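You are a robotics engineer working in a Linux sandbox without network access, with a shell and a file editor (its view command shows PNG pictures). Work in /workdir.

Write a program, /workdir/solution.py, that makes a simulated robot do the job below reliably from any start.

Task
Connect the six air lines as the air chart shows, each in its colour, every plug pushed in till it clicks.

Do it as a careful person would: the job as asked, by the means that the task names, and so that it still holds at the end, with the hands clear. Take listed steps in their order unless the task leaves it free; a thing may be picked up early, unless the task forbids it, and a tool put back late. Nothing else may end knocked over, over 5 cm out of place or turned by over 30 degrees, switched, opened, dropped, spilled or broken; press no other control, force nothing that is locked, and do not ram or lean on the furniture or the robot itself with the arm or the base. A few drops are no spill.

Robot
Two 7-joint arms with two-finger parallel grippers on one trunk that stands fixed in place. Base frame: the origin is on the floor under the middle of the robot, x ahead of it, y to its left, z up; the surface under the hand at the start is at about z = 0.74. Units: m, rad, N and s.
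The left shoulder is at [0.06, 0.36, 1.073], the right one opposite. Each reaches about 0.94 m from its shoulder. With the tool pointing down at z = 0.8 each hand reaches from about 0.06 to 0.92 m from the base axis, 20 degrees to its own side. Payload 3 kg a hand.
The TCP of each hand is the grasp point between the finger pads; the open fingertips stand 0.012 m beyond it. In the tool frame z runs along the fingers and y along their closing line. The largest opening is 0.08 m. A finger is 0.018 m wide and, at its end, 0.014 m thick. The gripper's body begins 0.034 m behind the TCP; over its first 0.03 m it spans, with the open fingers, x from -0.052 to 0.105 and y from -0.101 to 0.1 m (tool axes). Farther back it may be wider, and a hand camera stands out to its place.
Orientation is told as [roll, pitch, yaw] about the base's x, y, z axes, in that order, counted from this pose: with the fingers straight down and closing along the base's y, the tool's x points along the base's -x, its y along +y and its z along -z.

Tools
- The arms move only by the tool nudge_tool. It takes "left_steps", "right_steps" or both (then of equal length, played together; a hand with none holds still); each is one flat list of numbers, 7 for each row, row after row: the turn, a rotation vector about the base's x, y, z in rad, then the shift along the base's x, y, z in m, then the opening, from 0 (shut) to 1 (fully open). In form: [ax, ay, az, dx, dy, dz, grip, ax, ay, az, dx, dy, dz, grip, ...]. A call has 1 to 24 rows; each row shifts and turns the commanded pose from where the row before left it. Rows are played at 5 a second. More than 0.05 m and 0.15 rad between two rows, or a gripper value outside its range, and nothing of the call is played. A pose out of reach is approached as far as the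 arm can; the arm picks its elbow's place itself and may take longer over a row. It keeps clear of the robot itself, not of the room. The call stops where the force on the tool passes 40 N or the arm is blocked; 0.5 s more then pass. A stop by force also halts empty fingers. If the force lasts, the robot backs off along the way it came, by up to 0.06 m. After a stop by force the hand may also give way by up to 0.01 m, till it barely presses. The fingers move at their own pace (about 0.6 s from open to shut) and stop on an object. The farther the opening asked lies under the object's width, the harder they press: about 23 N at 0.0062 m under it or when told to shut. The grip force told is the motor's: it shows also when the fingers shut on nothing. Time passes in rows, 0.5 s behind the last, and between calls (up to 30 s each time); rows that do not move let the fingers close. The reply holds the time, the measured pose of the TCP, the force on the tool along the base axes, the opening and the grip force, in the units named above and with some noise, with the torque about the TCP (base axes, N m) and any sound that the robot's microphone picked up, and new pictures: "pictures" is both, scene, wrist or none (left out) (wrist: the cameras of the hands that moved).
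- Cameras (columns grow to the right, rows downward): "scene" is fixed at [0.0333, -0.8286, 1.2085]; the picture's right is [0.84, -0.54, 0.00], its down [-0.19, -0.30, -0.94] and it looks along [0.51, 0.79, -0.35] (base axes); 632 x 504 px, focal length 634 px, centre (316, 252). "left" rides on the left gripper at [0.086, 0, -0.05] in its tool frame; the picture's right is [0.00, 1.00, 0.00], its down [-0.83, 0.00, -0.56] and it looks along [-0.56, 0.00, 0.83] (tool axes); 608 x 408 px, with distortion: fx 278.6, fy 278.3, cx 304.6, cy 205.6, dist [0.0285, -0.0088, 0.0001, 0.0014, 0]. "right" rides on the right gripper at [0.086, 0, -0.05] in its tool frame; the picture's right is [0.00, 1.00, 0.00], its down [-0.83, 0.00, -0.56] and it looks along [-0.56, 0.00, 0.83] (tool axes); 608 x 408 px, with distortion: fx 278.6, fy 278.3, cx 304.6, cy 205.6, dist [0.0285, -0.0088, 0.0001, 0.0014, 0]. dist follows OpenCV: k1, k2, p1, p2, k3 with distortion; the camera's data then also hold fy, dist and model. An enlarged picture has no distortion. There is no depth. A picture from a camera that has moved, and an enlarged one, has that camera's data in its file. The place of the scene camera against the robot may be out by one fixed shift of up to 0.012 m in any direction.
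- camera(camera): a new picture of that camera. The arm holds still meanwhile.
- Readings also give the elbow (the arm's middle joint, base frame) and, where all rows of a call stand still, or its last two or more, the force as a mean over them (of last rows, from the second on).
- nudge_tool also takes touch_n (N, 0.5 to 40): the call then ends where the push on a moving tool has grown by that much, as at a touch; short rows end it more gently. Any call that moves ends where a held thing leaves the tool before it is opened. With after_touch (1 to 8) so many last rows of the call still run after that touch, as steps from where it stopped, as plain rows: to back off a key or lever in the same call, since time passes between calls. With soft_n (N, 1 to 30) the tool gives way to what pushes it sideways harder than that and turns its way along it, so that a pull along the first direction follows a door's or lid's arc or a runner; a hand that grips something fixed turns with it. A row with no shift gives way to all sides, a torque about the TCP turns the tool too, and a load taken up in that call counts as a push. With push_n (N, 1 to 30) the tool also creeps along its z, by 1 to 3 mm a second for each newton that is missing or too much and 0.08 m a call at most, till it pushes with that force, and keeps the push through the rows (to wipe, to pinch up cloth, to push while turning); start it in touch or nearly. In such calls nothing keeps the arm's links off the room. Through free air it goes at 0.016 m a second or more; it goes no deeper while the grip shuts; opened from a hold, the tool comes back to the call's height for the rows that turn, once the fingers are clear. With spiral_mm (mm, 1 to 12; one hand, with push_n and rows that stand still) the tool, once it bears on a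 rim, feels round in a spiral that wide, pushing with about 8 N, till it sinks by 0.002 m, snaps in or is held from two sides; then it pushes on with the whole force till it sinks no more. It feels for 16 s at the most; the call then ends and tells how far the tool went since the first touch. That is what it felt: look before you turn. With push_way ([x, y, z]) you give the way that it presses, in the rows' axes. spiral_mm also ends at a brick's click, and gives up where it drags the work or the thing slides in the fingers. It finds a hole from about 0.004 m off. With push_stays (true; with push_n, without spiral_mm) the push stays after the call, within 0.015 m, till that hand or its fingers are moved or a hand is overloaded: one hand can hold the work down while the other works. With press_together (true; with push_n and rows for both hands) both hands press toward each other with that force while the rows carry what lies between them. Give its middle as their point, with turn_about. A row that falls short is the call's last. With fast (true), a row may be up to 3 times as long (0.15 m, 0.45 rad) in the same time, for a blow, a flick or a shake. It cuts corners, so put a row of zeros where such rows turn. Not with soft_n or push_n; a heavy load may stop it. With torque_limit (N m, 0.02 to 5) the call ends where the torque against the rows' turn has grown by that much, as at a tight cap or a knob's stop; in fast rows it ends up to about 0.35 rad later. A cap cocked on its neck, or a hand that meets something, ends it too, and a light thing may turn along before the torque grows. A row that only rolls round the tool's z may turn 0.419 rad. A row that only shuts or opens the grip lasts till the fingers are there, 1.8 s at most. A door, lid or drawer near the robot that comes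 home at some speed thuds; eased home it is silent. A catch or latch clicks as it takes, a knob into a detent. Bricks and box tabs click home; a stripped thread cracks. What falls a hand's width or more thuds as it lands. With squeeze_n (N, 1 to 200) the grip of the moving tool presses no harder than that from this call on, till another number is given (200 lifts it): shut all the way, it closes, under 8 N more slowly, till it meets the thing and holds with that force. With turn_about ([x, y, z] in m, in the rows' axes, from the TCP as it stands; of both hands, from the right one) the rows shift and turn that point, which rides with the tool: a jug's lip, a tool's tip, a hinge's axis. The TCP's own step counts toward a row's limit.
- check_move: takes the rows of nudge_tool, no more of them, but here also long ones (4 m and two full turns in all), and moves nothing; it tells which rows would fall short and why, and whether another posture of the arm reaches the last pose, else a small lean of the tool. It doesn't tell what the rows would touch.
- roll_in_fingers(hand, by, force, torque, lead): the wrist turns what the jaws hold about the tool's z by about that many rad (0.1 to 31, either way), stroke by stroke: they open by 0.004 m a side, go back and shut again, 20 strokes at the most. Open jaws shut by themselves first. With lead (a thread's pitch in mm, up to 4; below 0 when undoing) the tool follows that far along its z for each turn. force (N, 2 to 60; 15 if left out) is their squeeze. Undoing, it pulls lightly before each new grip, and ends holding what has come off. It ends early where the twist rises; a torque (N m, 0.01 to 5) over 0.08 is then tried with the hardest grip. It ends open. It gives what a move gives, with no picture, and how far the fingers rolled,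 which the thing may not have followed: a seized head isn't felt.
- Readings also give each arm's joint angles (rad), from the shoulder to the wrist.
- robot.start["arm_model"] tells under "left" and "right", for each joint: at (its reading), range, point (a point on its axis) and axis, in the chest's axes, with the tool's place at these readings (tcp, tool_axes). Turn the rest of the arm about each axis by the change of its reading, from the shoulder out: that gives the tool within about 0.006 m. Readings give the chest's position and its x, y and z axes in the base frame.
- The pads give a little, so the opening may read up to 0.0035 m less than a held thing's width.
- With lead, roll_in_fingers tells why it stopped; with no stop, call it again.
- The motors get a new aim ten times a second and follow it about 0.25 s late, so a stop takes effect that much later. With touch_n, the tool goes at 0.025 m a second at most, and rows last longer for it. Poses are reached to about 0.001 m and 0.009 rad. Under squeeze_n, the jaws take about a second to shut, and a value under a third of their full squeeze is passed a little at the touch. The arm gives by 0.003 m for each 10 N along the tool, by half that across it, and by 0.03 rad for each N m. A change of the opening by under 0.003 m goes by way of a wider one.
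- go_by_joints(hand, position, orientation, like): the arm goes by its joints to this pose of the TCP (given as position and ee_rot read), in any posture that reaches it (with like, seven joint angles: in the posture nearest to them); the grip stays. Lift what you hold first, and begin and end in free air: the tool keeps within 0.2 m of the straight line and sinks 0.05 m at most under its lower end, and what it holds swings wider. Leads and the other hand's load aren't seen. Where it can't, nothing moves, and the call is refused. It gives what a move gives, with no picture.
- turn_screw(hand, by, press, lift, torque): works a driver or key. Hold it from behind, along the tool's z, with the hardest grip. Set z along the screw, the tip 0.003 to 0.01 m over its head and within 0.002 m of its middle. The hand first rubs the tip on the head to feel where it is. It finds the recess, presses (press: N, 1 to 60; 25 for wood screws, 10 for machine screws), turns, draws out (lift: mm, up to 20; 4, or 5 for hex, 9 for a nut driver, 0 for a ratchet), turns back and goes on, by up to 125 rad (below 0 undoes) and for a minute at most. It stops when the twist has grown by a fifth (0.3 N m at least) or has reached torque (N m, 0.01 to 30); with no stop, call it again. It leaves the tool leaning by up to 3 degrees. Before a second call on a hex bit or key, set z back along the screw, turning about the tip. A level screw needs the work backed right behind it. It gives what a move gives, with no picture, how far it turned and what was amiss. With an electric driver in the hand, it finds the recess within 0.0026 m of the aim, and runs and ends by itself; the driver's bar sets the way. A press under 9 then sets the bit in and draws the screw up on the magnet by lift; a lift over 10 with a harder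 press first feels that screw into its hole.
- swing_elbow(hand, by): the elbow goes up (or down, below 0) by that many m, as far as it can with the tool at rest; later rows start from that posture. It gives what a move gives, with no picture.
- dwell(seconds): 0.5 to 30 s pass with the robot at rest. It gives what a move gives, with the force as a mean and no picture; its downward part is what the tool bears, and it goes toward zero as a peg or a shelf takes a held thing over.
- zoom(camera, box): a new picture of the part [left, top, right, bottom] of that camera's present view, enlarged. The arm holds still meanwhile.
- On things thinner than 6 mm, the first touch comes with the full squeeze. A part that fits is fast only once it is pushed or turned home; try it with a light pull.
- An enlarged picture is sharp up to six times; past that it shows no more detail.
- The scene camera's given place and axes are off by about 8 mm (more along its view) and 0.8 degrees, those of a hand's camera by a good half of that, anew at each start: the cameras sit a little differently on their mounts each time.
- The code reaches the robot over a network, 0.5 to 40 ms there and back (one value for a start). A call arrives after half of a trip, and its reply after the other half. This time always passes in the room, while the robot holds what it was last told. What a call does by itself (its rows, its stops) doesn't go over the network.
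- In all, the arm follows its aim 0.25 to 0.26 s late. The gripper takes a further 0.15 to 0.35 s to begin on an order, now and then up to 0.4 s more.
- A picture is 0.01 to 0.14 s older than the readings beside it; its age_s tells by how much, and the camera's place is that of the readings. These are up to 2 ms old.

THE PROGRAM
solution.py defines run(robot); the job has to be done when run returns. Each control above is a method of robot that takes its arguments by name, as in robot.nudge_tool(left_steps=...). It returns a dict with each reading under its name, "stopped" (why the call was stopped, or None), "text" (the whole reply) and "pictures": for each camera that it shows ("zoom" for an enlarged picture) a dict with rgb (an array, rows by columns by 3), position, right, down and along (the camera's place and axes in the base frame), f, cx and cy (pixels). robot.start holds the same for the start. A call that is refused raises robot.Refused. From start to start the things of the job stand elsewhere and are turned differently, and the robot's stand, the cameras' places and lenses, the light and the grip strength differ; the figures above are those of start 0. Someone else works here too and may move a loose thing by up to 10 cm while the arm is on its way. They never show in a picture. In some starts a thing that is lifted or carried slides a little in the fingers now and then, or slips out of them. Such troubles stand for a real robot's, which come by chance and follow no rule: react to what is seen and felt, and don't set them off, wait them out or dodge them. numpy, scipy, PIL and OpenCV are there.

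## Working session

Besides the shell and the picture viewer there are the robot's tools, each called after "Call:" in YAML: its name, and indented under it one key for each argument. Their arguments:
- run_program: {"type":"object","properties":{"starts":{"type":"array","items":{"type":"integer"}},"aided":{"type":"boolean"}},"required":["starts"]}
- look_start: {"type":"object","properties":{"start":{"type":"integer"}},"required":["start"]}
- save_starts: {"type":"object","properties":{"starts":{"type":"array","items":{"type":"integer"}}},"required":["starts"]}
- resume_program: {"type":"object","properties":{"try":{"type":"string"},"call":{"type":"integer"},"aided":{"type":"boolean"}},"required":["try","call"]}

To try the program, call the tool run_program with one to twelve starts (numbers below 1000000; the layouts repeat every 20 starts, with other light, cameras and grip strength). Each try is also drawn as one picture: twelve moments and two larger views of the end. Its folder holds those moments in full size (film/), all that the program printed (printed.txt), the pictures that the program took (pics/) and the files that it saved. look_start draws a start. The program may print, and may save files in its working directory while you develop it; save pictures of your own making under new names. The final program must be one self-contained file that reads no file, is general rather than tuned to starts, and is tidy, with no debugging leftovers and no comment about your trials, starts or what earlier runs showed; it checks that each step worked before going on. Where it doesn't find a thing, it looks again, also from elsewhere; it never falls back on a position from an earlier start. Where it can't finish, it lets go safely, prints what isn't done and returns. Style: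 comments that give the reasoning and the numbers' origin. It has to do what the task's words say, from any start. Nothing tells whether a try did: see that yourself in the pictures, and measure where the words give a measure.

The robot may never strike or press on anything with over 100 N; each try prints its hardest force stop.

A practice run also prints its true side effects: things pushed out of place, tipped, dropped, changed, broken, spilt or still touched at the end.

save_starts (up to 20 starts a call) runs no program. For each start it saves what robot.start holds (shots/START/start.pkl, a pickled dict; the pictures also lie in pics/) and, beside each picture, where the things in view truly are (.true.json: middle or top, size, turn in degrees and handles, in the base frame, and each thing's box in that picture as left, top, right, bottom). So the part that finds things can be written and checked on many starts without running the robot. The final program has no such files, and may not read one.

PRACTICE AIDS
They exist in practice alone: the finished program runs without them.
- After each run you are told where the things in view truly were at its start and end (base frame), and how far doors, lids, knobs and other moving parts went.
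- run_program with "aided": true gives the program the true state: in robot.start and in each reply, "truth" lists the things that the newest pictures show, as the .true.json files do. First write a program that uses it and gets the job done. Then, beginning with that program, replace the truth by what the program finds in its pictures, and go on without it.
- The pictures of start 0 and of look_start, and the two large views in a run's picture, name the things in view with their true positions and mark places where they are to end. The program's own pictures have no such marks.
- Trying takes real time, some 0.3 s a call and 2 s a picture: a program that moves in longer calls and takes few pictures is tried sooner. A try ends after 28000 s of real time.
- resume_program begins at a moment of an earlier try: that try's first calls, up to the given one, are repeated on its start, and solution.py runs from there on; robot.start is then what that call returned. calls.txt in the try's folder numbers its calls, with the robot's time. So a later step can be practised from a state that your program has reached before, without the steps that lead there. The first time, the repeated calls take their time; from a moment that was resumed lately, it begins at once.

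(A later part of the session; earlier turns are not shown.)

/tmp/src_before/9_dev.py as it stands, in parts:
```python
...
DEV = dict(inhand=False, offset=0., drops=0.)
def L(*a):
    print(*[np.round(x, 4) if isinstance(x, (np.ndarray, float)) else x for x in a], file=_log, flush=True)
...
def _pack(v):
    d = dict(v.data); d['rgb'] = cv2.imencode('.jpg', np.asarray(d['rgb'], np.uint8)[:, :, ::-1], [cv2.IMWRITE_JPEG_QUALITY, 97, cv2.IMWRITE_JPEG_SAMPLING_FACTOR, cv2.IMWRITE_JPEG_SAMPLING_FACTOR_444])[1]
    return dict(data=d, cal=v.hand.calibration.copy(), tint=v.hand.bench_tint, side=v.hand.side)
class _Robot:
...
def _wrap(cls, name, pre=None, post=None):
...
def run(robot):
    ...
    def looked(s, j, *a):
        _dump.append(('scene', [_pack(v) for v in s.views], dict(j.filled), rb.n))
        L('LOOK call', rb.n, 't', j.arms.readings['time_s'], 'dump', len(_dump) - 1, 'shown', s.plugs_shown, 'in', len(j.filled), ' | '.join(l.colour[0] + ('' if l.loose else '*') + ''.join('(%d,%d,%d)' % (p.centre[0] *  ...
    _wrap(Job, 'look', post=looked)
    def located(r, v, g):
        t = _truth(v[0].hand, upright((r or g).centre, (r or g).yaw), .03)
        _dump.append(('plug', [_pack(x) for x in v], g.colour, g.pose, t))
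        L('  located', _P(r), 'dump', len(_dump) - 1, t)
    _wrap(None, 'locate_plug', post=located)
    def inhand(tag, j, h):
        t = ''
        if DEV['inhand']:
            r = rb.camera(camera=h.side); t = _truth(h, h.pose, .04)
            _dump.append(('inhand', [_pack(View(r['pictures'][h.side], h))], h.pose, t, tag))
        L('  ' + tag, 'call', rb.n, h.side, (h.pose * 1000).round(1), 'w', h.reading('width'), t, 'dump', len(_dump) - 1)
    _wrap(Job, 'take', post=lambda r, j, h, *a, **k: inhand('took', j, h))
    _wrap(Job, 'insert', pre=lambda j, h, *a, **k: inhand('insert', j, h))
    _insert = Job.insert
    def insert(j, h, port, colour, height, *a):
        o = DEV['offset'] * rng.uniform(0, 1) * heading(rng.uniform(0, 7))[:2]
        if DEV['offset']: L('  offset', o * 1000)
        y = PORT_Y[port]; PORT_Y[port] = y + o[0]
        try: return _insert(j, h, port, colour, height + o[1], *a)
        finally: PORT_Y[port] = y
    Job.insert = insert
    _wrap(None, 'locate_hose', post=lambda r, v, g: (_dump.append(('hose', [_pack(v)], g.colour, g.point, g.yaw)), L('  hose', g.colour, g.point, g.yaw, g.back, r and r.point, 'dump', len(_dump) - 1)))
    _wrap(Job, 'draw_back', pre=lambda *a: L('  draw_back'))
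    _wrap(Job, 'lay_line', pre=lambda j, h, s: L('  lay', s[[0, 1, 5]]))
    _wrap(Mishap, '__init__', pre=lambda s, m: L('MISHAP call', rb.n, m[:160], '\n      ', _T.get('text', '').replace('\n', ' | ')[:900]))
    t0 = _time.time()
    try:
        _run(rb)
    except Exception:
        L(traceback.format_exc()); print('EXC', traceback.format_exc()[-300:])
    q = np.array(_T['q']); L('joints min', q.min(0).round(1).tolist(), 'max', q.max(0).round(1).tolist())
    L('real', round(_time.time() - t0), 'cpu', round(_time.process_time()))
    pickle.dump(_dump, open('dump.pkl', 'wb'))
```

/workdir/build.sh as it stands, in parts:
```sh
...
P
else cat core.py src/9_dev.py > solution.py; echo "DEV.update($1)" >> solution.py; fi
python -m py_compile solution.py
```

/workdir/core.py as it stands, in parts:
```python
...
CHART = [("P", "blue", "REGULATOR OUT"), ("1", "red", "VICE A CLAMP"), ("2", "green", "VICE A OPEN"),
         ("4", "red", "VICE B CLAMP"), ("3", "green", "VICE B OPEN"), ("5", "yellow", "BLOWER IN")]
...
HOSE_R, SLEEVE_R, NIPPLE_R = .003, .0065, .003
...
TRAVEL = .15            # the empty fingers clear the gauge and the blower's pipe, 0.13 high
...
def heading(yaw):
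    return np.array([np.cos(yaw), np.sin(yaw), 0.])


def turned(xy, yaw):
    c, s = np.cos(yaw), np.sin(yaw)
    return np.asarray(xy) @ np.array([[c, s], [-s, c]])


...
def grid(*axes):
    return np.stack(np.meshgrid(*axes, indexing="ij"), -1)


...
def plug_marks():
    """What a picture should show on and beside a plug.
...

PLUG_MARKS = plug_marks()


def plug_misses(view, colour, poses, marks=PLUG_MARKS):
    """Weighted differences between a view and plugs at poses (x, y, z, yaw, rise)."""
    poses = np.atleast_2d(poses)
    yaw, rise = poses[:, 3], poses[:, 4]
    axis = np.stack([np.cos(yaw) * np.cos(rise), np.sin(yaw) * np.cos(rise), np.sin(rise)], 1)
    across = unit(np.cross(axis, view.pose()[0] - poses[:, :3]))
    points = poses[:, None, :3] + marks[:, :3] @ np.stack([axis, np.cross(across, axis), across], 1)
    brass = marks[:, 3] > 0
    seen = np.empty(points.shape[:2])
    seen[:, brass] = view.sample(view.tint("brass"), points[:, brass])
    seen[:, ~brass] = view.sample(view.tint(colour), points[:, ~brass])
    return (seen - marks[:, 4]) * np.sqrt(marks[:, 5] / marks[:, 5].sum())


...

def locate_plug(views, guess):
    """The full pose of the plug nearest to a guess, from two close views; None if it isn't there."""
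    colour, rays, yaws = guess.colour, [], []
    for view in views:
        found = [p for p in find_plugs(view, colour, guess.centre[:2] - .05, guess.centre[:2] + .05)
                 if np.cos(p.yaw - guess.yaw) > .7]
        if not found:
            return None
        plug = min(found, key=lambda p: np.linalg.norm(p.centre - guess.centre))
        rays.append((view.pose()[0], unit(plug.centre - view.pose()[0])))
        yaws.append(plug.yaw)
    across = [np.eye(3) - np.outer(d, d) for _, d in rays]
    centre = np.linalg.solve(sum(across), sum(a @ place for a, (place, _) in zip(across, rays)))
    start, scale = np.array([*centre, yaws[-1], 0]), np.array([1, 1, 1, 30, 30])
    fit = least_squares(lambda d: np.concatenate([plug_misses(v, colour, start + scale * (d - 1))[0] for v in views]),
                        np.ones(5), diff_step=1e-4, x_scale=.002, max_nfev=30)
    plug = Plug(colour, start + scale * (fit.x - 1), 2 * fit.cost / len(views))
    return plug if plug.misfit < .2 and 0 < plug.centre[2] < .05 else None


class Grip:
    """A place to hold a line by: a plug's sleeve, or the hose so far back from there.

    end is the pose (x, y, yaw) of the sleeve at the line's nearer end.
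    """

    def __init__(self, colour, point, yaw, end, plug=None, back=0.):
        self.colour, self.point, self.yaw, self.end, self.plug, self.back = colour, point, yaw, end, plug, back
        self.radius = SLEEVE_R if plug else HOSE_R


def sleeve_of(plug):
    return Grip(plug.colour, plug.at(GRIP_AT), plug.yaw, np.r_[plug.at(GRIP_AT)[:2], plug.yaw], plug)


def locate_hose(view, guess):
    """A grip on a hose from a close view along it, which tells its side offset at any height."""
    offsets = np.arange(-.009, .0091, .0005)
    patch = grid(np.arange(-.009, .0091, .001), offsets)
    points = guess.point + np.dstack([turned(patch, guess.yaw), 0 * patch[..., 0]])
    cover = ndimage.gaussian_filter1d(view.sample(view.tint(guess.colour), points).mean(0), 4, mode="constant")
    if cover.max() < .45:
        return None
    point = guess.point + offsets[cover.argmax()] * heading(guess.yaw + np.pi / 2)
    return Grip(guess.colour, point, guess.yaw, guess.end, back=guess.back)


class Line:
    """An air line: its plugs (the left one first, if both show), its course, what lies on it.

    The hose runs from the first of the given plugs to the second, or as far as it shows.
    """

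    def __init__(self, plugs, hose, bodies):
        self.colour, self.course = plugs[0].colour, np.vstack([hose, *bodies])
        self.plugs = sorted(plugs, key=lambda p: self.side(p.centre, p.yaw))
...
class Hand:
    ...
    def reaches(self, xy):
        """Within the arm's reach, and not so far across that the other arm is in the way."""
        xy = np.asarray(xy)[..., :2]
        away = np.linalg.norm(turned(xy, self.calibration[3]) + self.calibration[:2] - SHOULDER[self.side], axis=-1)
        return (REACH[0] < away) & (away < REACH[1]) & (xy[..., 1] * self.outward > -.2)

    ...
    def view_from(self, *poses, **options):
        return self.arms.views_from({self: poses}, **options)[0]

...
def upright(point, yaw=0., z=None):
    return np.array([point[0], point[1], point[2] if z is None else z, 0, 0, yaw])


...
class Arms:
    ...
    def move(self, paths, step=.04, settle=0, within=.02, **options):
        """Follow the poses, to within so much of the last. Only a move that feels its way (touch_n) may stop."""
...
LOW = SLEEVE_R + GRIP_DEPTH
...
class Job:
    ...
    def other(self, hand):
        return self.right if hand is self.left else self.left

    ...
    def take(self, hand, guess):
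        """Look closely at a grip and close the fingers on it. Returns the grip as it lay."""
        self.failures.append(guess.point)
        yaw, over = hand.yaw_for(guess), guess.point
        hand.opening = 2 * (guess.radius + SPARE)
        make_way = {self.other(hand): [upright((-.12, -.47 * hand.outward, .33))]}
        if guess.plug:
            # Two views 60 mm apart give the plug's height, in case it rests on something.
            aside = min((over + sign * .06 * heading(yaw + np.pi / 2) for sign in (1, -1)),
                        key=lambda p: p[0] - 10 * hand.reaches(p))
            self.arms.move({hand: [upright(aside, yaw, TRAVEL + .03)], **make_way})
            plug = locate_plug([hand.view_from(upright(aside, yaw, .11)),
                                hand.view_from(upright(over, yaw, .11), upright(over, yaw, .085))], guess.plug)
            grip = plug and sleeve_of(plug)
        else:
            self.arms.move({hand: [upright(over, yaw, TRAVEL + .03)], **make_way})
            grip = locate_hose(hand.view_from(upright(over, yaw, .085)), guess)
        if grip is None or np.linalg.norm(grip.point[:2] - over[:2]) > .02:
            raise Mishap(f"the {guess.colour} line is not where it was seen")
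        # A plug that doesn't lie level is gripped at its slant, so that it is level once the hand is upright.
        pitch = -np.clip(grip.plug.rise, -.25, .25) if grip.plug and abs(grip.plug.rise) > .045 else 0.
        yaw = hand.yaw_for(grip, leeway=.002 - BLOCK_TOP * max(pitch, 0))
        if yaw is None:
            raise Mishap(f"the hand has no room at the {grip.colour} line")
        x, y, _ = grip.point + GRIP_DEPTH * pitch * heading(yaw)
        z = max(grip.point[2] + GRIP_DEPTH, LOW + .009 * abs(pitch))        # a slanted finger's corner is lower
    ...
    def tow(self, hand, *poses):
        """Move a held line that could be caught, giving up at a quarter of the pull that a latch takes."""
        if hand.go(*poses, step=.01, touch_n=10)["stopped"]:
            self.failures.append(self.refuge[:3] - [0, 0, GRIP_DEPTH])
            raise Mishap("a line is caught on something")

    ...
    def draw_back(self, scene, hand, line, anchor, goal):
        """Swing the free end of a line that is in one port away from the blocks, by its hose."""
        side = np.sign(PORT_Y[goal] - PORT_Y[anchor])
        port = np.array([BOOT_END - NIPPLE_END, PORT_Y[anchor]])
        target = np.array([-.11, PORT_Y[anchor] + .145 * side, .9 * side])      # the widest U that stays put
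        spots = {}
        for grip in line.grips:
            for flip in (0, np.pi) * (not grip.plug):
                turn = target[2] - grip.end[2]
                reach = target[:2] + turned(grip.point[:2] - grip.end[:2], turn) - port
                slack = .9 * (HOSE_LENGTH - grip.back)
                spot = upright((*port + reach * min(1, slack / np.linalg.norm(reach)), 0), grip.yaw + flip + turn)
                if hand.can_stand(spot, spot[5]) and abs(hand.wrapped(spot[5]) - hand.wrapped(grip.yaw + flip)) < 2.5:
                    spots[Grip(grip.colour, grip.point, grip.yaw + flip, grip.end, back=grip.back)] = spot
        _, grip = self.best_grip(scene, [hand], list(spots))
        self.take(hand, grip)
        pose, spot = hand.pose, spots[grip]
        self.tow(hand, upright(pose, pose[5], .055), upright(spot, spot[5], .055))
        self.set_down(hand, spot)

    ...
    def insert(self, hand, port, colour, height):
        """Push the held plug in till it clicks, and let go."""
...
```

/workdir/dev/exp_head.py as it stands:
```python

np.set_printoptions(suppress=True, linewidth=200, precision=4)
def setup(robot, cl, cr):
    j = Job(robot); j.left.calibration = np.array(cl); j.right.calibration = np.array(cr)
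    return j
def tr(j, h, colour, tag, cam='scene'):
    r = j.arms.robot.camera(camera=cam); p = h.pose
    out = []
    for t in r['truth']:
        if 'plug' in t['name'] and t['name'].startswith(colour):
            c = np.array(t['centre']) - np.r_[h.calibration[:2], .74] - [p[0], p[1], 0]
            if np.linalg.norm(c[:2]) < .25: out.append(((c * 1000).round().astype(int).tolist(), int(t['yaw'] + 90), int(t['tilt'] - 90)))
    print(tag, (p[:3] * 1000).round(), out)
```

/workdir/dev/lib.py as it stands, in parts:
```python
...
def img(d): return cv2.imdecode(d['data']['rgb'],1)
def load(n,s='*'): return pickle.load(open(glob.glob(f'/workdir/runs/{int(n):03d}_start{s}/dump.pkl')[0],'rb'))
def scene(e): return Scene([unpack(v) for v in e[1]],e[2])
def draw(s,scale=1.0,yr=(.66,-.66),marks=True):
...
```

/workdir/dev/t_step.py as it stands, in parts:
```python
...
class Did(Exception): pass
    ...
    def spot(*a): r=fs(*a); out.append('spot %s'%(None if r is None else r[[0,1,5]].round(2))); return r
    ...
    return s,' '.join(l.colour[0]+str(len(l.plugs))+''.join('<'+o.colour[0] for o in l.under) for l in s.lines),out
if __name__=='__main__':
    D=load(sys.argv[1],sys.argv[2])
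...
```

```bash
cd /workdir; cut -c1-260 runs/021_start61/log.txt | grep -v "^       " | awk '/in 8 /{f=1} f' | head -90
```

```text
LOOK call 307 t 726.6 dump 62 shown 12 in 8 g(-101,-472,-3)(-104,-553,1) | y(-7,-455,86)(55,-451,101)
  located ('g', [-100.4, -471.1, 5.5], -3, 0, 0.004) dump 63 []
  took call 314 right [-108.7 -472.9   11.9    5.    -5.   -54.2] w 0.012 [] dump 64
  insert call 319 right [ -62.2 -130.2   50.     0.     0.     2.8] w 0.012 [] dump 65
   call 324 ['heard: snap', 'stopped in row 20 (right hand): touch; '] {'touch_n': 17} F [-0.5, 0.7, -1.9] w 0.012 [ -19.6 -128.3   41.4    0.     2.     4.8]
LOOK call 327 t 771.3 dump 66 shown 12 in 9 g*(-82,-274,-44) | y(-7,-454,86)(55,-451,101)
  located ('g', [-82.5, -273.6, 6.0], -45, 0, 0.002) dump 67 []
  took call 334 right [ -86.9 -268.    12.1    0.     0.  -779.2] w 0.0121 [] dump 68
   INJECT 338 [ -59. -208.   80.    4.    0.   -4.] None
MISHAP call 338 a line slipped out of the fingers 
LOOK call 343 t 804.9 dump 69 shown 12 in 9 g*(-33,-223,-8) | y(-8,-454,86)(55,-451,101)
  draw_back
  hose green [-0.1587 -0.183   0.003 ] 2.0348 0.126 [-0.1529 -0.1801  0.003 ] dump 70
   call 347 ['stopped in row 8 (right hand): touch; '] {'touch_n': 4} F [-0.6, -0.6, 1.4] w 0.0171 [-151.3 -179.5   17.2    0.     2.  2030.8]
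MISHAP call 347 the hand came down on something beside the green line 
LOOK call 353 t 844.1 dump 71 shown 12 in 9 g*(-28,-223,-6) | y(-7,-455,86)(55,-451,101)
  draw_back
  hose green [-0.1584 -0.171   0.003 ] 1.5226 0.141 [-0.1524 -0.1713  0.003 ] dump 72
   call 357 ['stopped in row 9 (right hand): touch; '] {'touch_n': 4} F [-0.8, -0.1, 1.3] w 0.0173 [-151.4 -171.7   17.5   -4.     0.  1516.8]
MISHAP call 357 the hand came down on something beside the green line 
LOOK call 362 t 876.0 dump 73 shown 12 in 9 g*(-24,-221,-6) | y(-7,-455,86)(55,-451,101)
  draw_back
  hose green [-0.1544 -0.183   0.003 ] 1.9132 0.131 [-0.1492 -0.1812  0.003 ] dump 74
   call 366 ['stopped in row 9 (right hand): touch; '] {'touch_n': 4} F [0.3, -0.1, 1.2] w 0.017 [-148.2 -182.9   17.5   -2.     2.  1913.8]
MISHAP call 366 the hand came down on something beside the green line 
LOOK call 370 t 902.4 dump 75 shown 12 in 9 g*(-18,-218,-3) | y(-7,-455,86)(55,-451,101)
  draw_back
  hose green [-0.1488 -0.1905  0.003 ] 2.1295 0.126 [-0.1442 -0.1876  0.003 ] dump 76
   call 374 ['stopped in row 9 (right hand): touch; '] {'touch_n': 4} F [-0.2, 0.0, 1.9] w 0.0174 [-144.4 -190.3   17.8    0.     2.  2126.8]
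MISHAP call 374 the hand came down on something beside the green line 
LOOK call 379 t 935.7 dump 77 shown 12 in 9 g*(-14,-214,-1) | y(-7,-454,86)(55,-451,101)
  draw_back
  hose green [-0.0565 -0.2118  0.003 ] -0.0587 0.031 [-0.0567 -0.2148  0.003 ] dump 78
   call 383 ['stopped in row 4 (right hand): touch; '] {'touch_n': 4} F [-2.6, -0.6, 11.1] w 0.0172 [ -55.  -214.7   33.9  -13.   -10.   -63.2]
MISHAP call 383 the hand came down on something beside the green line 
LOOK call 387 t 956.8 dump 79 shown 12 in 9 g*(-14,-216,-1) | y(-7,-454,86)(56,-451,100)
  draw_back
  hose green [-0.0565 -0.2145  0.003 ] -0.012 0.031 [-0.0565 -0.216   0.003 ] dump 80
   call 391 ['stopped in row 4 (right hand): touch; '] {'touch_n': 4} F [-4.9, -0.5, 9.8] w 0.0171 [ -52.4 -215.5   36.5   -7.    -7.   -11.2]
MISHAP call 391 the hand came down on something beside the green line 
LOOK call 395 t 975.0 dump 81 shown 12 in 9 g*(-14,-216,0) | y(-7,-454,86)(55,-451,101)
  draw_back
  hose green [-0.1477 -0.192   0.003 ] 1.9791 0.131 [-0.1422 -0.1896  0.003 ] dump 82
   call 399 ['stopped in row 8 (right hand): touch; '] {'touch_n': 4} F [-0.5, -0.9, 0.4] w 0.0171 [-141.9 -188.6   17.7   -4.     2.  1976.8]
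MISHAP call 399 the hand came down on something beside the green line 
LOOK call 404 t 1006.5 dump 83 shown 12 in 9 g*(-11,-215,-1) | y(-7,-454,85)(55,-450,101)
  draw_back
  hose green [-0.0685 -0.2131  0.003 ] -0.055 0.046 [-0.0687 -0.2171  0.003 ] dump 84
   call 408 ['stopped in row 6 (right hand): touch; '] {'touch_n': 4} F [0.4, -0.1, 5.4] w 0.0169 [ -68.  -216.3   29.7    0.    -3.   -53.2]
MISHAP call 408 the hand came down on something beside the green line 
LOOK call 412 t 1026.5 dump 85 shown 12 in 9 g*(-17,-215,-2) | y(-7,-454,86)(55,-450,100)
  draw_back
  hose green [-0.1524 -0.1695  0.003 ] 1.5267 0.146 [-0.1514 -0.1695  0.003 ] dump 86
   call 416 ['stopped in row 8 (right hand): touch; '] {'touch_n': 4} F [1.4, 0.4, 0.6] w 0.0171 [-151.2 -171.3   17.6    3.    -2.  1526.8]
MISHAP call 416 the hand came down on something beside the green line 
LOOK call 420 t 1051.0 dump 87 shown 12 in 9 g*(-14,-215,0) | y(-7,-455,86)(55,-451,101)
  draw_back
MISHAP call 420 a line shows no place where it can be gripped 
LOOK call 424 t 1066.8 dump 88 shown 12 in 9 g*(-14,-215,-2) | y(-7,-454,86)(55,-450,100)
  draw_back
  hose green [-0.0805 -0.2115  0.003 ] -0.0243 0.056 [-0.0806 -0.2145  0.003 ] dump 89
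   call 428 ['stopped in row 7 (right hand): touch; '] {'touch_n': 4} F [1.1, -0.4, 4.1] w 0.0169 [ -77.4 -215.6   25.    -1.    -2.   -25.2]
MISHAP call 428 the hand came down on something beside the green line 
LOOK call 432 t 1087.4 dump 90 shown 12 in 9 g*(-15,-215,-1) | y(-8,-454,87)(55,-451,101)
  located ('y', [-7.2, -453.2, 5.9], 87, 1, 0.002) dump 91 []
  took call 439 right [ -10.1 -464.1   13.     0.    -2.  1510.8] w 0.0121 [] dump 92
   INJECT 445 [ -60. -269.   49.    1.    0.    3.] None
MISHAP call 445 a line slipped out of the fingers 
   UNWIND 450 right [[0.2, -0.4, -0.5, 2.4, -0.2, 1.0, -0.1], [-1.0, -0.2, 1.2, 2.3, 0.3, 0.9, -0.0]] [[0.2, -0.4, -0.5, 2.4, -0.2, 1.0, -0.1], [0.3, -0.2, -0.3, 2.2, -0.1, 1.1, 0.1]] None
LOOK call 451 t 1133.6 dump 93 shown 12 in 9 g*(-16,-215,0) | y(-53,-277,-12)(-99,-403,-34)
  located ('y', [-51.7, -276.3, 5.3], -12, 2, 0.002) dump 94 []
  took call 458 right [ -60.1 -274.7   12.9   -2.     2.  -208.2] w 0.0122 [] dump 95
  insert call 463 right [ -60.1 -269.2   50.6    0.     0.     4.8] w 0.0122 [] dump 96
   call 468 ['heard: snap', 'stopped in row 18 (right hand): touch; '] {'touch_n': 17} F [-1.0, 0.1, -0.5] w 0.0122 [ -19.4 -268.6   42.4    0.     6.     0.8]
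LOOK call 471 t 1174.6 dump 97 shown 12 in 10 g*(-15,-215,0) | y*(-80,-410,-40)
  located ('y', [-79.3, -410.4, 6.1], -40, 0, 0.002) dump 98 []
  took call 478 right [ -84.5 -405.6   12.     3.    -4.  -698.2] w 0.0122 [] dump 99
   INJECT 482 [ -58. -350.   81.   -2.    2.   -4.] None
MISHAP call 482 a line slipped out of the fingers 
LOOK call 488 t 1215.0 dump 100 shown 12 in 10 g*(-15,-215,-2) | y*(-24,-371,-7)
  draw_back
  hose yellow [-0.0655 -0.3657  0.003 ] -0.1805 0.031 [-0.0653 -0.3647  0.003 ] dump 101
  took call 494 right [ -64.6 -365.7   12.9    0.     0.  -185.2] w 0.0049 [] dump 102
LOOK call 501 t 1251.2 dump 103 shown 12 in 10 g*(-15,-215,-2) | y*(-103,-421,-52)
  located ('y', [-102.8, -421.8, 5.7], -53, 1, 0.001) dump 104 []
  took call 508 right [-108.9 -414.7   12.1   -2.    -4.  -920.2] w 0.012 [] dump 105
  insert call 511 right [ -57.7 -349.    81.2   -2.     5.     4.8] w 0.012 [] dump 106
   call 516 ['heard: snap', 'stopped in row 18 (right hand): touch; '] {'touch_n': 17} F [-0.8, -0.6, 0.6] w 0.012 [ -20.4 -349.6   41.5   -2.     2.     1.8]
LOOK call 520 t 1298.1 dump 107 shown 12 in 11 g*(-15,-215,-2)
joints min [[-1.0, -0.4, -0.6, 1.4, -1.0, -0.0, -1.3], [-2.1, -0.6, -0.5, 1.9, -1.0, -0.1, -1.9]] max [[0.8, 0.8, 1.0, 2.7, 0.6, 1.6, 2.0], [0.6, 0.7, 2.6, 2.8, 1.1, 1.6, 1.4]]
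```

```bash
cd /workdir; cut -c1-260 runs/021_start66/log.txt | grep -v "^       " | awk '/in 8 /{f=1} f' | head -90
```

```text
LOOK call 223 t 518.9 dump 48 shown 12 in 8 g(-146,-307,28)(-102,-386,29) | y(-13,-475,-7)(-25,-550,-1)
  located ('g', [-145.8, -308.1, 6.2], 29, 0, 0.005) dump 49 []
  took call 230 right [-153.4 -313.8   13.3    4.    -2.   502.3] w 0.012 [] dump 50
  insert call 235 right [ -59.2 -129.5   51.     0.     2.    -3.7] w 0.0119 [] dump 51
   call 240 ['heard: snap', 'stopped in row 17 (right hand): touch; '] {'touch_n': 17} F [-2.5, -2.0, 0.6] w 0.0119 [ -21.  -129.    42.6    0.     2.     3.3]
LOOK call 243 t 559.6 dump 52 shown 12 in 9 g*(-50,-246,-22) | y(-13,-475,-8)(-25,-550,-1)
  draw_back
  hose green [-0.1583 -0.189   0.003 ] -0.8762 0.111 [-0.1586 -0.1893  0.003 ] dump 53
  took call 249 right [-159.  -188.    13.8    2.     3.  -884.7] w 0.0049 [] dump 54
LOOK call 255 t 587.5 dump 55 shown 12 in 9 g*(-74,-266,-38) | y(-13,-475,-7)(-25,-550,0)
  located ('g', [-73.4, -267.0, 5.7], -38, 0, 0.003) dump 56 []
  took call 262 right [ -79.1 -259.8   12.8    0.    -2.  -649.7] w 0.0119 [] dump 57
   INJECT 266 [ -63. -218.   80.    2.    0.   -4.] None
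MISHAP call 266 a line slipped out of the fingers 
   UNWIND 271 right [[-0.4, -0.8, 0.3, 2.7, 0.2, 1.2, -0.3], [-1.0, -0.9, 1.1, 2.6, 0.9, 1.2, -0.5]] [[-0.4, -0.8, 0.3, 2.7, 0.2, 1.2, -0.3], [0.0, -0.5, -0.2, 2.5, -0.1, 1.1, -0.1]] None
LOOK call 272 t 624.7 dump 58 shown 12 in 9 r*<g | r*<g | g*(-32,-232,-11) | y(-13,-475,-8)(-25,-550,-1)
  draw_back
  hose green [-0.091  -0.2194  0.003 ] 2.9286 0.051 [-0.0893 -0.2115  0.003 ] dump 59
   call 276 ['stopped in row 6 (right hand): touch; '] {'touch_n': 4} F [0.1, 0.1, 3.2] w 0.017 [ -87.3 -211.6   23.8    2.     4.  2562.3]
MISHAP call 276 the hand came down on something beside the green line 
LOOK call 283 t 666.9 dump 60 shown 11 in 9 g* | y(-13,-475,-7)(-26,-550,-1)
  draw_back
  hose green [-0.1617 -0.1635  0.003 ] 1.9142 0.116 [-0.1678 -0.1657  0.003 ] dump 61
MISHAP call 285 the hand has no room at the green line 
LOOK call 291 t 701.0 dump 62 shown 11 in 9 g* | y(-13,-475,-7)(-25,-550,-1)
MISHAP call 291 the free plug of the green line was not found 
LOOK call 296 t 724.0 dump 63 shown 11 in 9 g* | y(-13,-475,-8)(-26,-549,0)
MISHAP call 296 the free plug of the green line was not found 
LOOK call 301 t 745.9 dump 64 shown 11 in 9 g* | y(-13,-475,-7)(-25,-550,-1)
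  draw_back
  hose green [-0.1626 -0.1485  0.003 ] 1.4142 0.131 [-0.1617 -0.1487  0.003 ] dump 65
   call 305 ['stopped in row 9 (right hand): touch; '] {'touch_n': 4} F [0.4, -1.1, 1.9] w 0.0171 [-161.5 -148.7   18.6    0.     2.  1413.3]
MISHAP call 305 the hand came down on something beside the green line 
LOOK call 311 t 782.7 dump 66 shown 11 in 9 g* | y(-13,-475,-7)(-25,-550,-1)
MISHAP call 311 the free plug of the green line was not found 
LOOK call 316 t 802.8 dump 67 shown 11 in 9 g* | y(-13,-475,-7)(-25,-550,-1)
MISHAP call 316 the free plug of the green line was not found 
LOOK call 321 t 824.3 dump 68 shown 11 in 9 g*<r | y(-13,-475,-8)(-25,-550,-1)
  draw_back
  hose green [-0.097  -0.2064  0.003 ] -0.2751 0.066 [-0.099  -0.2136  0.003 ] dump 69
MISHAP call 327 the fingers did not close on the green line alone 
LOOK call 333 t 863.9 dump 70 shown 11 in 9 g* | y(-13,-474,-7)(-25,-550,-1)
MISHAP call 333 the free plug of the green line was not found 
LOOK call 338 t 884.1 dump 71 shown 11 in 9 g* | y(-13,-475,-7)(-25,-550,-1)
MISHAP call 338 the free plug of the green line was not found 
LOOK call 343 t 904.7 dump 72 shown 11 in 9 g* | y(-13,-475,-7)(-25,-550,-1)
  draw_back
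  hose green [-0.1548 -0.1365  0.003 ] 1.1338 0.151 [-0.1484 -0.1395  0.003 ] dump 73
   call 347 ['stopped in row 7 (right hand): touch; '] {'touch_n': 4} F [-0.6, 0.3, 2.0] w 0.0167 [-148.6 -139.9   18.8   -5.     4.  1140.3]
MISHAP call 347 the hand came down on something beside the green line 
LOOK call 353 t 941.3 dump 74 shown 11 in 9 g* | y(-13,-475,-8)(-24,-549,0)
  located ('y', [-10.4, -475.6, 5.7], -9, 1, 0.003) dump 75 []
  took call 360 right [ -19.  -473.7   12.7   -3.    -7.  -101.7] w 0.0119 [] dump 76
   INJECT 366 [ -71. -269.   51.   -4.   -4.    0.] None
MISHAP call 366 a line slipped out of the fingers 
LOOK call 373 t 993.7 dump 77 shown 11 in 9 g*(-31,-224,-10) | y(-67,-267,-5)(-79,-367,-10)
  located ('y', [-65.2, -267.7, 5.5], -6, 2, 0.002) dump 78 []
  took call 380 right [ -74.5 -268.8   13.3    0.    -2.   -95.7] w 0.0119 [] dump 79
  insert call 385 right [ -59.5 -269.7   49.4   -2.    -1.     0.3] w 0.0119 [] dump 80
   call 390 ['heard: snap', 'stopped in row 18 (right hand): touch; '] {'touch_n': 17} F [-1.2, 0.3, -0.3] w 0.0119 [ -20.3 -269.3   42.5    5.     4.     2.3]
LOOK call 395 t 1048.5 dump 81 shown 11 in 10 g* | y*(-103,-409,-49)
  located ('y', [-101.0, -411.4, 5.6], -50, 1, 0.002) dump 82 []
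   call 400 ['stopped in row 8 (right hand): touch; '] {'touch_n': 4} F [0.3, 0.4, 1.5] w 0.0243 [-107.6 -406.5   12.6   -2.    -2.  -874.7]
  took call 403 right [-107.5 -406.5   13.9   -4.    -2.  -872.7] w 0.0123 [] dump 83
  insert call 406 right [ -56.  -349.8   82.1    2.     5.     2.3] w 0.0123 [] dump 84
   call 411 ['heard: snap', 'stopped in row 19 (right hand): touch; '] {'touch_n': 17} F [-1.0, -1.5, -0.9] w 0.0123 [ -18.8 -349.9   42.7    0.     2.     3.3]
LOOK call 416 t 1103.3 dump 85 shown 11 in 11 g*(-31,-224,-10)
joints min [[-0.5, -0.8, -0.0, 1.8, -0.9, 0.1, -1.7], [-2.0, -1.4, -2.5, 1.9, -1.3, -0.1, -2.9]] max [[0.7, 0.8, 1.1, 2.9, 0.4, 1.6, 1.5], [1.9, 0.6, 2.2, 3.0, 1.9, 1.7, 1.4]]
real 1648 cpu 300
```

```bash
cd /workdir; cat > dev/show2.py <<'E'
import sys; sys.path.insert(0,'dev')
from lib import *
def crop(e,y0=.0,y1=-.42,x0=.05,x1=-.26,scale=1.6):
    s=scene(e); im=draw(s,scale,(y0,y1))
    return im[int((.2-x0)*1000*scale):int((.2-x1)*1000*scale)]
if __name__=='__main__':
    ims=[]
    for a in sys.argv[1:]:
        n,s,i=a.split(':'); e=load(n,s)[int(i)]
        im=crop(e) if e[0]=='scene' else cv2.resize(img(e[1][-1]),(672,496))
        im=cv2.resize(im,(672,496)); cv2.putText(im,a,(5,15),0,.5,(0,0,255),1); ims.append(im)
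    if len(ims)%2: ims.append(0*ims[0])
    cv2.imwrite('v/w.png',np.vstack([np.hstack(ims[k:k+2]) for k in range(0,len(ims),2)]))
E
python dev/show2.py 21:61:69 21:61:70 21:61:77 21:66:58 21:66:59 21:66:60
```

```text
(no output)
```

View /workdir/v/w.png

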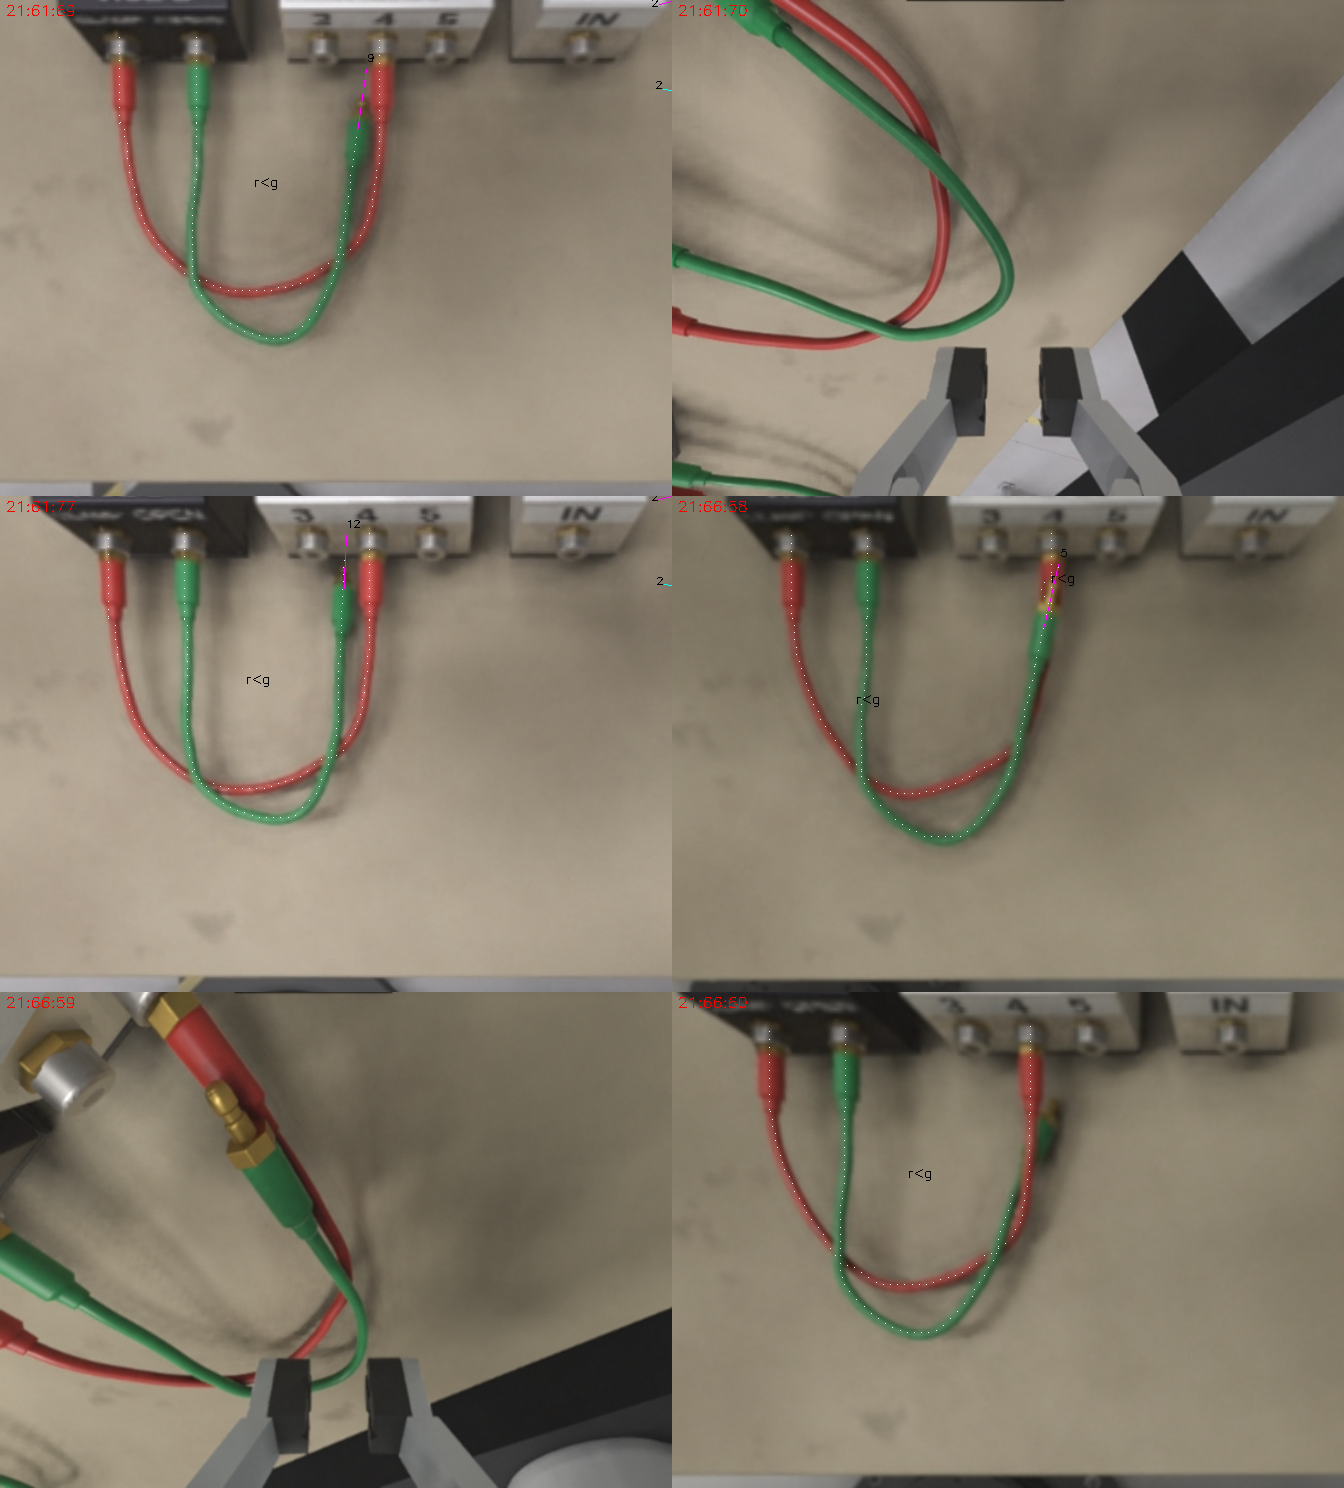

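```bash
cd /workdir; cat dev/exp.sh; cat dev/e6.py; grep -E "^cal|^row" runs/021_start6[16]/log.txt; sed -n '340,346p' runs/021_start61/calls.txt | cut -c1-200; grep -h -A3 draw_back runs/01[679]*/log.txt runs/021*/log.txt | grep -E "hose|took" | cut -c1-150 | head -60
```

```text
#!/bin/bash
# exp.sh file : solution = core + dev wrapper pieces + experiment
cd /workdir; cat src/[1-5]*.py > core.py; cat core.py dev/exp_head.py $1 > solution.py; python -m py_compile solution.py
def run(robot):
    f=open('log.txt','w')
    j=Job(robot); A=j.arms
    for h in j.hands: h.calibration[:2]=(.652,0)
    def pose(): return np.array([h.pose for h in j.hands])
    def watch(tag):
        out=[]
        for k in range(7):
            p=pose(); t=A.readings['time_s']
            if k%2 or True: A.readings=robot.dwell(seconds=.5)
            d=pose()-p
            out.append('%.1fs %.1f/%.0f %.1f/%.0f'%(A.readings['time_s']-t,np.linalg.norm(d[0,:3])*1e3,np.linalg.norm(d[0,3:])*1e3,np.linalg.norm(d[1,:3])*1e3,np.linalg.norm(d[1,3:])*1e3))
        print(tag,' | '.join(out),file=f,flush=True)
    A.move({h:[h.rise(.3),(-.09,.28*h.outward,.32,0,.38,0)] for h in j.hands},within=9,settle=1); watch('look')
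    for distance, *angles in ((.25, 0, -.1, 0), (.17, 0, -.55, 0), (.2, .35, -.3, .5),(.2, -.35, -.35, .45), (.2, -.35, -.3, -.5), (.2, .35, -.35, -.45)):
        A.move({h: [aimed_at(np.array([0, .22 * h.outward, PORT_Z]), distance, angles)] for h in j.hands}, within=9,settle=1); watch(angles)
    for p in ((-.1,.3,.18),(-.1,.3,.11),(-.1,.24,.11),(-.1,.24,.085)):
        A.move({h:[upright((p[0],p[1]*h.outward,p[2]))] for h in j.hands},settle=1); watch(p)
    t=A.readings['time_s']; r=robot.camera(camera='left'); print(list(r),r.get('time_s',0)-t,file=f)
runs/021_start61/log.txt:row [ 0.615 -0.01   0.   ]
runs/021_start61/log.txt:cal left True [ 0.6029  0.0002  0.7407 -0.0012  0.0026 -0.0016  0.0014  0.0042  0.0074  0.0049]
runs/021_start61/log.txt:cal right True [ 0.6039 -0.0005  0.7407 -0.0048 -0.0007  0.0032 -0.0001 -0.0044 -0.0052  0.0033]
runs/021_start66/log.txt:row None
runs/021_start66/log.txt:row [ 0.515 -0.105  0.   ]
runs/021_start66/log.txt:cal left True [ 0.5031 -0.0998  0.7411 -0.0013 -0.0044 -0.0048  0.0055  0.0006  0.0026  0.0034]
runs/021_start66/log.txt:cal right True [ 0.5032 -0.1     0.7398 -0.0053 -0.0007 -0.0004  0.0048 -0.0006  0.0078  0.0022]
340 798.8 s nudge_tool
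341 800.1 s nudge_tool
342 801.4 s nudge_tool
343 804.9 s nudge_tool
344 813.7 s nudge_tool
345 815.8 s nudge_tool
346 817.1 s nudge_tool
  hose green [-0.1465 -0.1994  0.003 ] 2.4024 0.096 [-0.1468 -0.1998  0.003 ] dump 62
  took call 253 right [-147.5 -200.1   12.4    0.     0.  2404.3] w 0.005 [] dump 63
  hose green [-0.154 -0.192  0.003] -0.802 0.106 [-0.1543 -0.1923  0.003 ] dump 61
  took call 255 right [-153.6 -193.2   12.9    0.     0.  -806.5] w 0.0053 [] dump 62
  hose green [-0.145  -0.2035  0.003 ] -0.7079 0.091 [-0.145  -0.2035  0.003 ] dump 77
  took call 343 right [-144.7 -204.3   13.7   -2.     0.  -708.4] w 0.0052 [] dump 78
  hose green [-0.151  -0.1964  0.003 ] -0.7626 0.101 [-0.1513 -0.1968  0.003 ] dump 60
  took call 243 right [-150.1 -195.3   13.8   -2.     2.  -756.5] w 0.005 [] dump 61
  hose green [-0.1465 -0.2009  0.003 ] 2.4027 0.096 [-0.1468 -0.2013  0.003 ] dump 55
  took call 235 right [-146.4 -202.2   13.1   -5.     0.  2406. ] w 0.0049 [] dump 56
  hose green [-0.154 -0.192  0.003] -0.7989 0.106 [-0.1554 -0.1934  0.003 ] dump 66
  took call 278 right [-155.4 -193.1   12.7   -3.     2.  -799. ] w 0.0049 [] dump 67
  hose green [-0.1525 -0.1949  0.003 ] -0.7686 0.106 [-0.1528 -0.1953  0.003 ] dump 62
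  took call 254 right [-152.4 -195.4   13.2   -5.    -3.  -765.3] w 0.0051 [] dump 63
  hose green [-0.1495 -0.1965  0.003 ] -0.7599 0.096 [-0.1502 -0.1972  0.003 ] dump 56
  took call 230 right [-150.2 -196.7   14.2    5.    -2.  -759.1] w 0.0053 [] dump 57
  hose green [-0.1525 -0.195   0.003 ] -0.777 0.101 [-0.1528 -0.1953  0.003 ] dump 46
  took call 220 right [-153.3 -195.2   12.1    0.     0.  -776.3] w 0.0049 [] dump 47
  hose green [-0.1569 -0.1905  0.003 ] -0.861 0.111 [-0.1573 -0.1908  0.003 ] dump 54
  took call 272 right [-156.6 -191.1   12.4   -2.     0.  -861.5] w 0.0048 [] dump 55
  hose green [-0.1525 -0.195   0.003 ] -0.777 0.101 [-0.1532 -0.1957  0.003 ] dump 55
  took call 269 right [-152.2 -198.3   12.8    2.     0.  -770.4] w 0.0049 [] dump 56
  hose green [-0.1308 -0.2445  0.003 ] -0.9537 0.031 [-0.13   -0.2439  0.003 ] dump 60
  took call 292 right [-128.7 -244.3   13.8    5.    -2.  -957.4] w 0.005 [] dump 61
  hose green [-0.1525 -0.1949  0.003 ] -0.7619 0.101 [-0.1528 -0.1953  0.003 ] dump 49
  took call 234 right [-151.7 -194.2   13.     0.     2.  -762.3] w 0.0053 [] dump 50
  hose green [-0.148  -0.1992  0.003 ] -0.7332 0.096 [-0.1483 -0.1996  0.003 ] dump 55
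  took call 288 right [-148.2 -199.8   11.9    0.     3.  -731.1] w 0.005 [] dump 56
  hose green [-0.1495 -0.1979  0.003 ] -0.7487 0.101 [-0.1498 -0.1983  0.003 ] dump 64
  took call 308 right [-149.7 -198.    12.9    0.     5.  -755.3] w 0.0048 [] dump 65
  hose green [-0.1587 -0.183   0.003 ] 2.0348 0.126 [-0.1529 -0.1801  0.003 ] dump 70
  hose green [-0.1584 -0.171   0.003 ] 1.5226 0.141 [-0.1524 -0.1713  0.003 ] dump 72
  hose green [-0.1544 -0.183   0.003 ] 1.9132 0.131 [-0.1492 -0.1812  0.003 ] dump 74
  hose green [-0.1488 -0.1905  0.003 ] 2.1295 0.126 [-0.1442 -0.1876  0.003 ] dump 76
  hose green [-0.0565 -0.2118  0.003 ] -0.0587 0.031 [-0.0567 -0.2148  0.003 ] dump 78
  hose green [-0.0565 -0.2145  0.003 ] -0.012 0.031 [-0.0565 -0.216   0.003 ] dump 80
  hose green [-0.1477 -0.192   0.003 ] 1.9791 0.131 [-0.1422 -0.1896  0.003 ] dump 82
  hose green [-0.0685 -0.2131  0.003 ] -0.055 0.046 [-0.0687 -0.2171  0.003 ] dump 84
  hose green [-0.1524 -0.1695  0.003 ] 1.5267 0.146 [-0.1514 -0.1695  0.003 ] dump 86
  hose green [-0.0805 -0.2115  0.003 ] -0.0243 0.056 [-0.0806 -0.2145  0.003 ] dump 89
  hose yellow [-0.0655 -0.3657  0.003 ] -0.1805 0.031 [-0.0653 -0.3647  0.003 ] dump 101
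  took call 494 right [ -64.6 -365.7   12.9    0.     0.  -185.2] w 0.0049 [] dump 102
  hose green [-0.1465 -0.2005  0.003 ] -0.7018 0.096 [-0.1468 -0.2009  0.003 ] dump 49
  took call 237 right [-147.8 -202.1   12.5    0.     4.  -702.2] w 0.0051 [] dump 50
  hose green [-0.1583 -0.189   0.003 ] -0.8762 0.111 [-0.1586 -0.1893  0.003 ] dump 53
  took call 249 right [-159.  -188.    13.8    2.     3.  -884.7] w 0.0049 [] dump 54
  hose green [-0.091  -0.2194  0.003 ] 2.9286 0.051 [-0.0893 -0.2115  0.003 ] dump 59
  hose green [-0.1617 -0.1635  0.003 ] 1.9142 0.116 [-0.1678 -0.1657  0.003 ] dump 61
  hose green [-0.1626 -0.1485  0.003 ] 1.4142 0.131 [-0.1617 -0.1487  0.003 ] dump 65
  hose green [-0.097  -0.2064  0.003 ] -0.2751 0.066 [-0.099  -0.2136  0.003 ] dump 69
  hose green [-0.1548 -0.1365  0.003 ] 1.1338 0.151 [-0.1484 -0.1395  0.003 ] dump 73
  hose red [-0.073  -0.1847  0.003 ] -0.2715 0.031 [-0.0731 -0.1852  0.003 ] dump 41
  took call 196 right [ -72.1 -184.3   12.5   -7.    -2.  -279.3] w 0.0048 [] dump 42
  hose green [-0.1495 -0.198   0.003 ] -0.7728 0.096 [-0.1502 -0.1987  0.003 ] dump 52
  took call 246 right [-149.6 -199.5   13.4    0.     0.  -780.3] w 0.0052 [] dump 53
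```

```bash
cd /workdir; python - <<'P'
import re
def sub(f,a,b):
    s=open(f).read(); assert s.count(a)==1,(f,a,s.count(a)); open(f,'w').write(s.replace(a,b))
s=open('src/2_view.py').read()
i=s.index('def locate_hose('); j=s.index('class Line:')
s=s[:i]+'''def locate_hose(views, guess):
    """A grip on a hose from two close views along it; None if it isn't there.

    A hose that is draped over a connected one may be as high as the ports, and slant.
    """
    poses = grid([0.], np.arange(-.015, .0151, .001), np.arange(HOSE_R, .046, .001),
                 guess.yaw + np.linspace(-.3, .3, 5), np.linspace(-.6, .6, 5)).reshape(-1, 5)
    poses[:, :2] = guess.point[:2] + turned(poses[:, :2], guess.yaw)
    misfit = np.mean([(shape_misses(view, guess.colour, poses, HOSE_MARKS) ** 2).sum(1) for view in views], 0)
    pose = poses[misfit.argmin()]
    return Grip(guess.colour, pose[:3], pose[3], guess.end, back=guess.back) if misfit.min() < .15 else None


'''+s[j:]
s=s.replace('plug_misses','shape_misses')
s=s.replace('''PLUG_MARKS = plug_marks()
''','''PLUG_MARKS = plug_marks()
HOSE_MARKS = np.array([(s, 0, t, 0, abs(t) < HOSE_R, 1)
                       for s in np.linspace(-.008, .008, 5) for t in (-.0042, -.002, 0, .002, .0042)])
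''')
s=s.replace('Weighted differences between a view and plugs at poses','Weighted differences between a view and a plug, or what else the marks describe, at poses')
open('src/2_view.py','w').write(s)
sub('src/4_job.py','''        make_way = {self.other(hand): [upright((-.12, -.47 * hand.outward, .33))]}
        if guess.plug:
            # Two views 60 mm apart give the plug's height, in case it rests on something.
            aside = min((over + sign * .06 * heading(yaw + np.pi / 2) for sign in (1, -1)),
                        key=lambda p: p[0] - 10 * hand.reaches(p))
            self.arms.move({hand: [upright(aside, yaw, TRAVEL + .03)], **make_way})
            plug = locate_plug([hand.view_from(upright(aside, yaw, .11)),
                                hand.view_from(upright(over, yaw, .11), upright(over, yaw, .085))], guess.plug)
            grip = plug and sleeve_of(plug)
        else:
            self.arms.move({hand: [upright(over, yaw, TRAVEL + .03)], **make_way})
            grip = locate_hose(hand.view_from(upright(over, yaw, .085)), guess)
''','''        # Two views 60 mm apart give the height, in case the line rests on something.
        aside = min((over + sign * .06 * heading(yaw + np.pi / 2) for sign in (1, -1)),
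                    key=lambda p: p[0] - 10 * hand.reaches(p))
        self.arms.move({hand: [upright(aside, yaw, TRAVEL + .03)],
                        self.other(hand): [upright((-.12, -.47 * hand.outward, .33))]})
        views = [hand.view_from(upright(aside, yaw, .11)),
                 hand.view_from(upright(over, yaw, .11), upright(over, yaw, .085))]
        grip = (locate_sleeve if guess.plug else locate_hose)(views, guess)
''')
sub('src/4_job.py','''        self.tow(hand, upright(pose, pose[5], .055), upright(spot, spot[5], .055))
''','''        # A hose that is draped over another is lifted higher, so that its plug comes out over that one.
        height = .055 if pose[2] < LOW + .008 else .065 + .4 * grip.back
        self.tow(hand, upright(pose, pose[5], height), upright(spot, spot[5], height))
''')
s=open('src/2_view.py').read()
i=s.index('def locate_plug('); j=s.index('class Grip:')
f=s[i:j]; s=s[:i]+s[j:]
f=f.replace('def locate_plug(views, guess):','def locate_sleeve(views, grip):').replace('"""The full pose of the plug nearest to a guess, from two close views; None if it isn\'t there."""','"""The grip on a plug, with the plug\'s full pose, from two close views; None if it isn\'t there."""').replace('colour, rays, yaws = guess.colour, [], []','guess, colour, rays, yaws = grip.plug, grip.colour, [], []').replace('return plug if plug.misfit','return sleeve_of(plug) if plug.misfit')
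s=s.replace('def locate_hose(',f+'def locate_hose(')
open('src/2_view.py','w').write(s)
# dev wrapper
sub('src/9_dev.py','''    def located(r, v, g):
''','''    def located(r, v, g):
        r, g = r and r.plug, g.plug
''')
sub('src/9_dev.py',"_wrap(None, 'locate_plug', post=located)","_wrap(None, 'locate_sleeve', post=located)")
sub('src/9_dev.py',"('hose', [_pack(v)], g.colour, g.point, g.yaw)), L('  hose', g.colour, g.point, g.yaw, g.back, r and r.point,","('hose', [_pack(x) for x in v], g.colour, g.point, g.yaw)), L('  hose', g.colour, g.point, g.yaw, g.back, r and np.r_[r.point, r.yaw],")
sub('src/9_dev.py',"    t0 = _time.time()\n","""    if DEV.get('resume'):
        def survey(j):
            for h, (c, t) in zip(j.hands, DEV['resume'][0]):
                h.calibration, h.bench_tint = np.array(c), np.array(t, np.float32)
                h.home = [.2, -.35, 0, 2.3, 0, 1.1, 0]
            j.filled = dict(DEV['resume'][1])
        Job.survey = survey
    if DEV.get('rows'): del CHART[DEV['rows']:]
    t0 = _time.time()
""")
P
cat > dev/res.sh <<'E'
#!/bin/bash
# res.sh RUN START DUMPIDX "opts": dev build that starts with the calibration/filled state of that scene
cd /workdir; cat src/[1-5]*.py > core.py
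R=$(python - <<P
import sys; sys.path.insert(0,'dev')
from lib import *
e=load('$1','$2')[$3]; print(repr(([(d['cal'].tolist(),d['tint'].tolist()) for d in e[1]],e[2]))); print('call',e[3],file=sys.stderr)
P
)
./build.sh "resume=$R, $4"
E
chmod +x dev/res.sh; dev/res.sh 21 61 69 "inhand=True"; grep -n "locate_plug\|plug_misses" dev/*.py | cut -c1-80
```

```text
call 343
```

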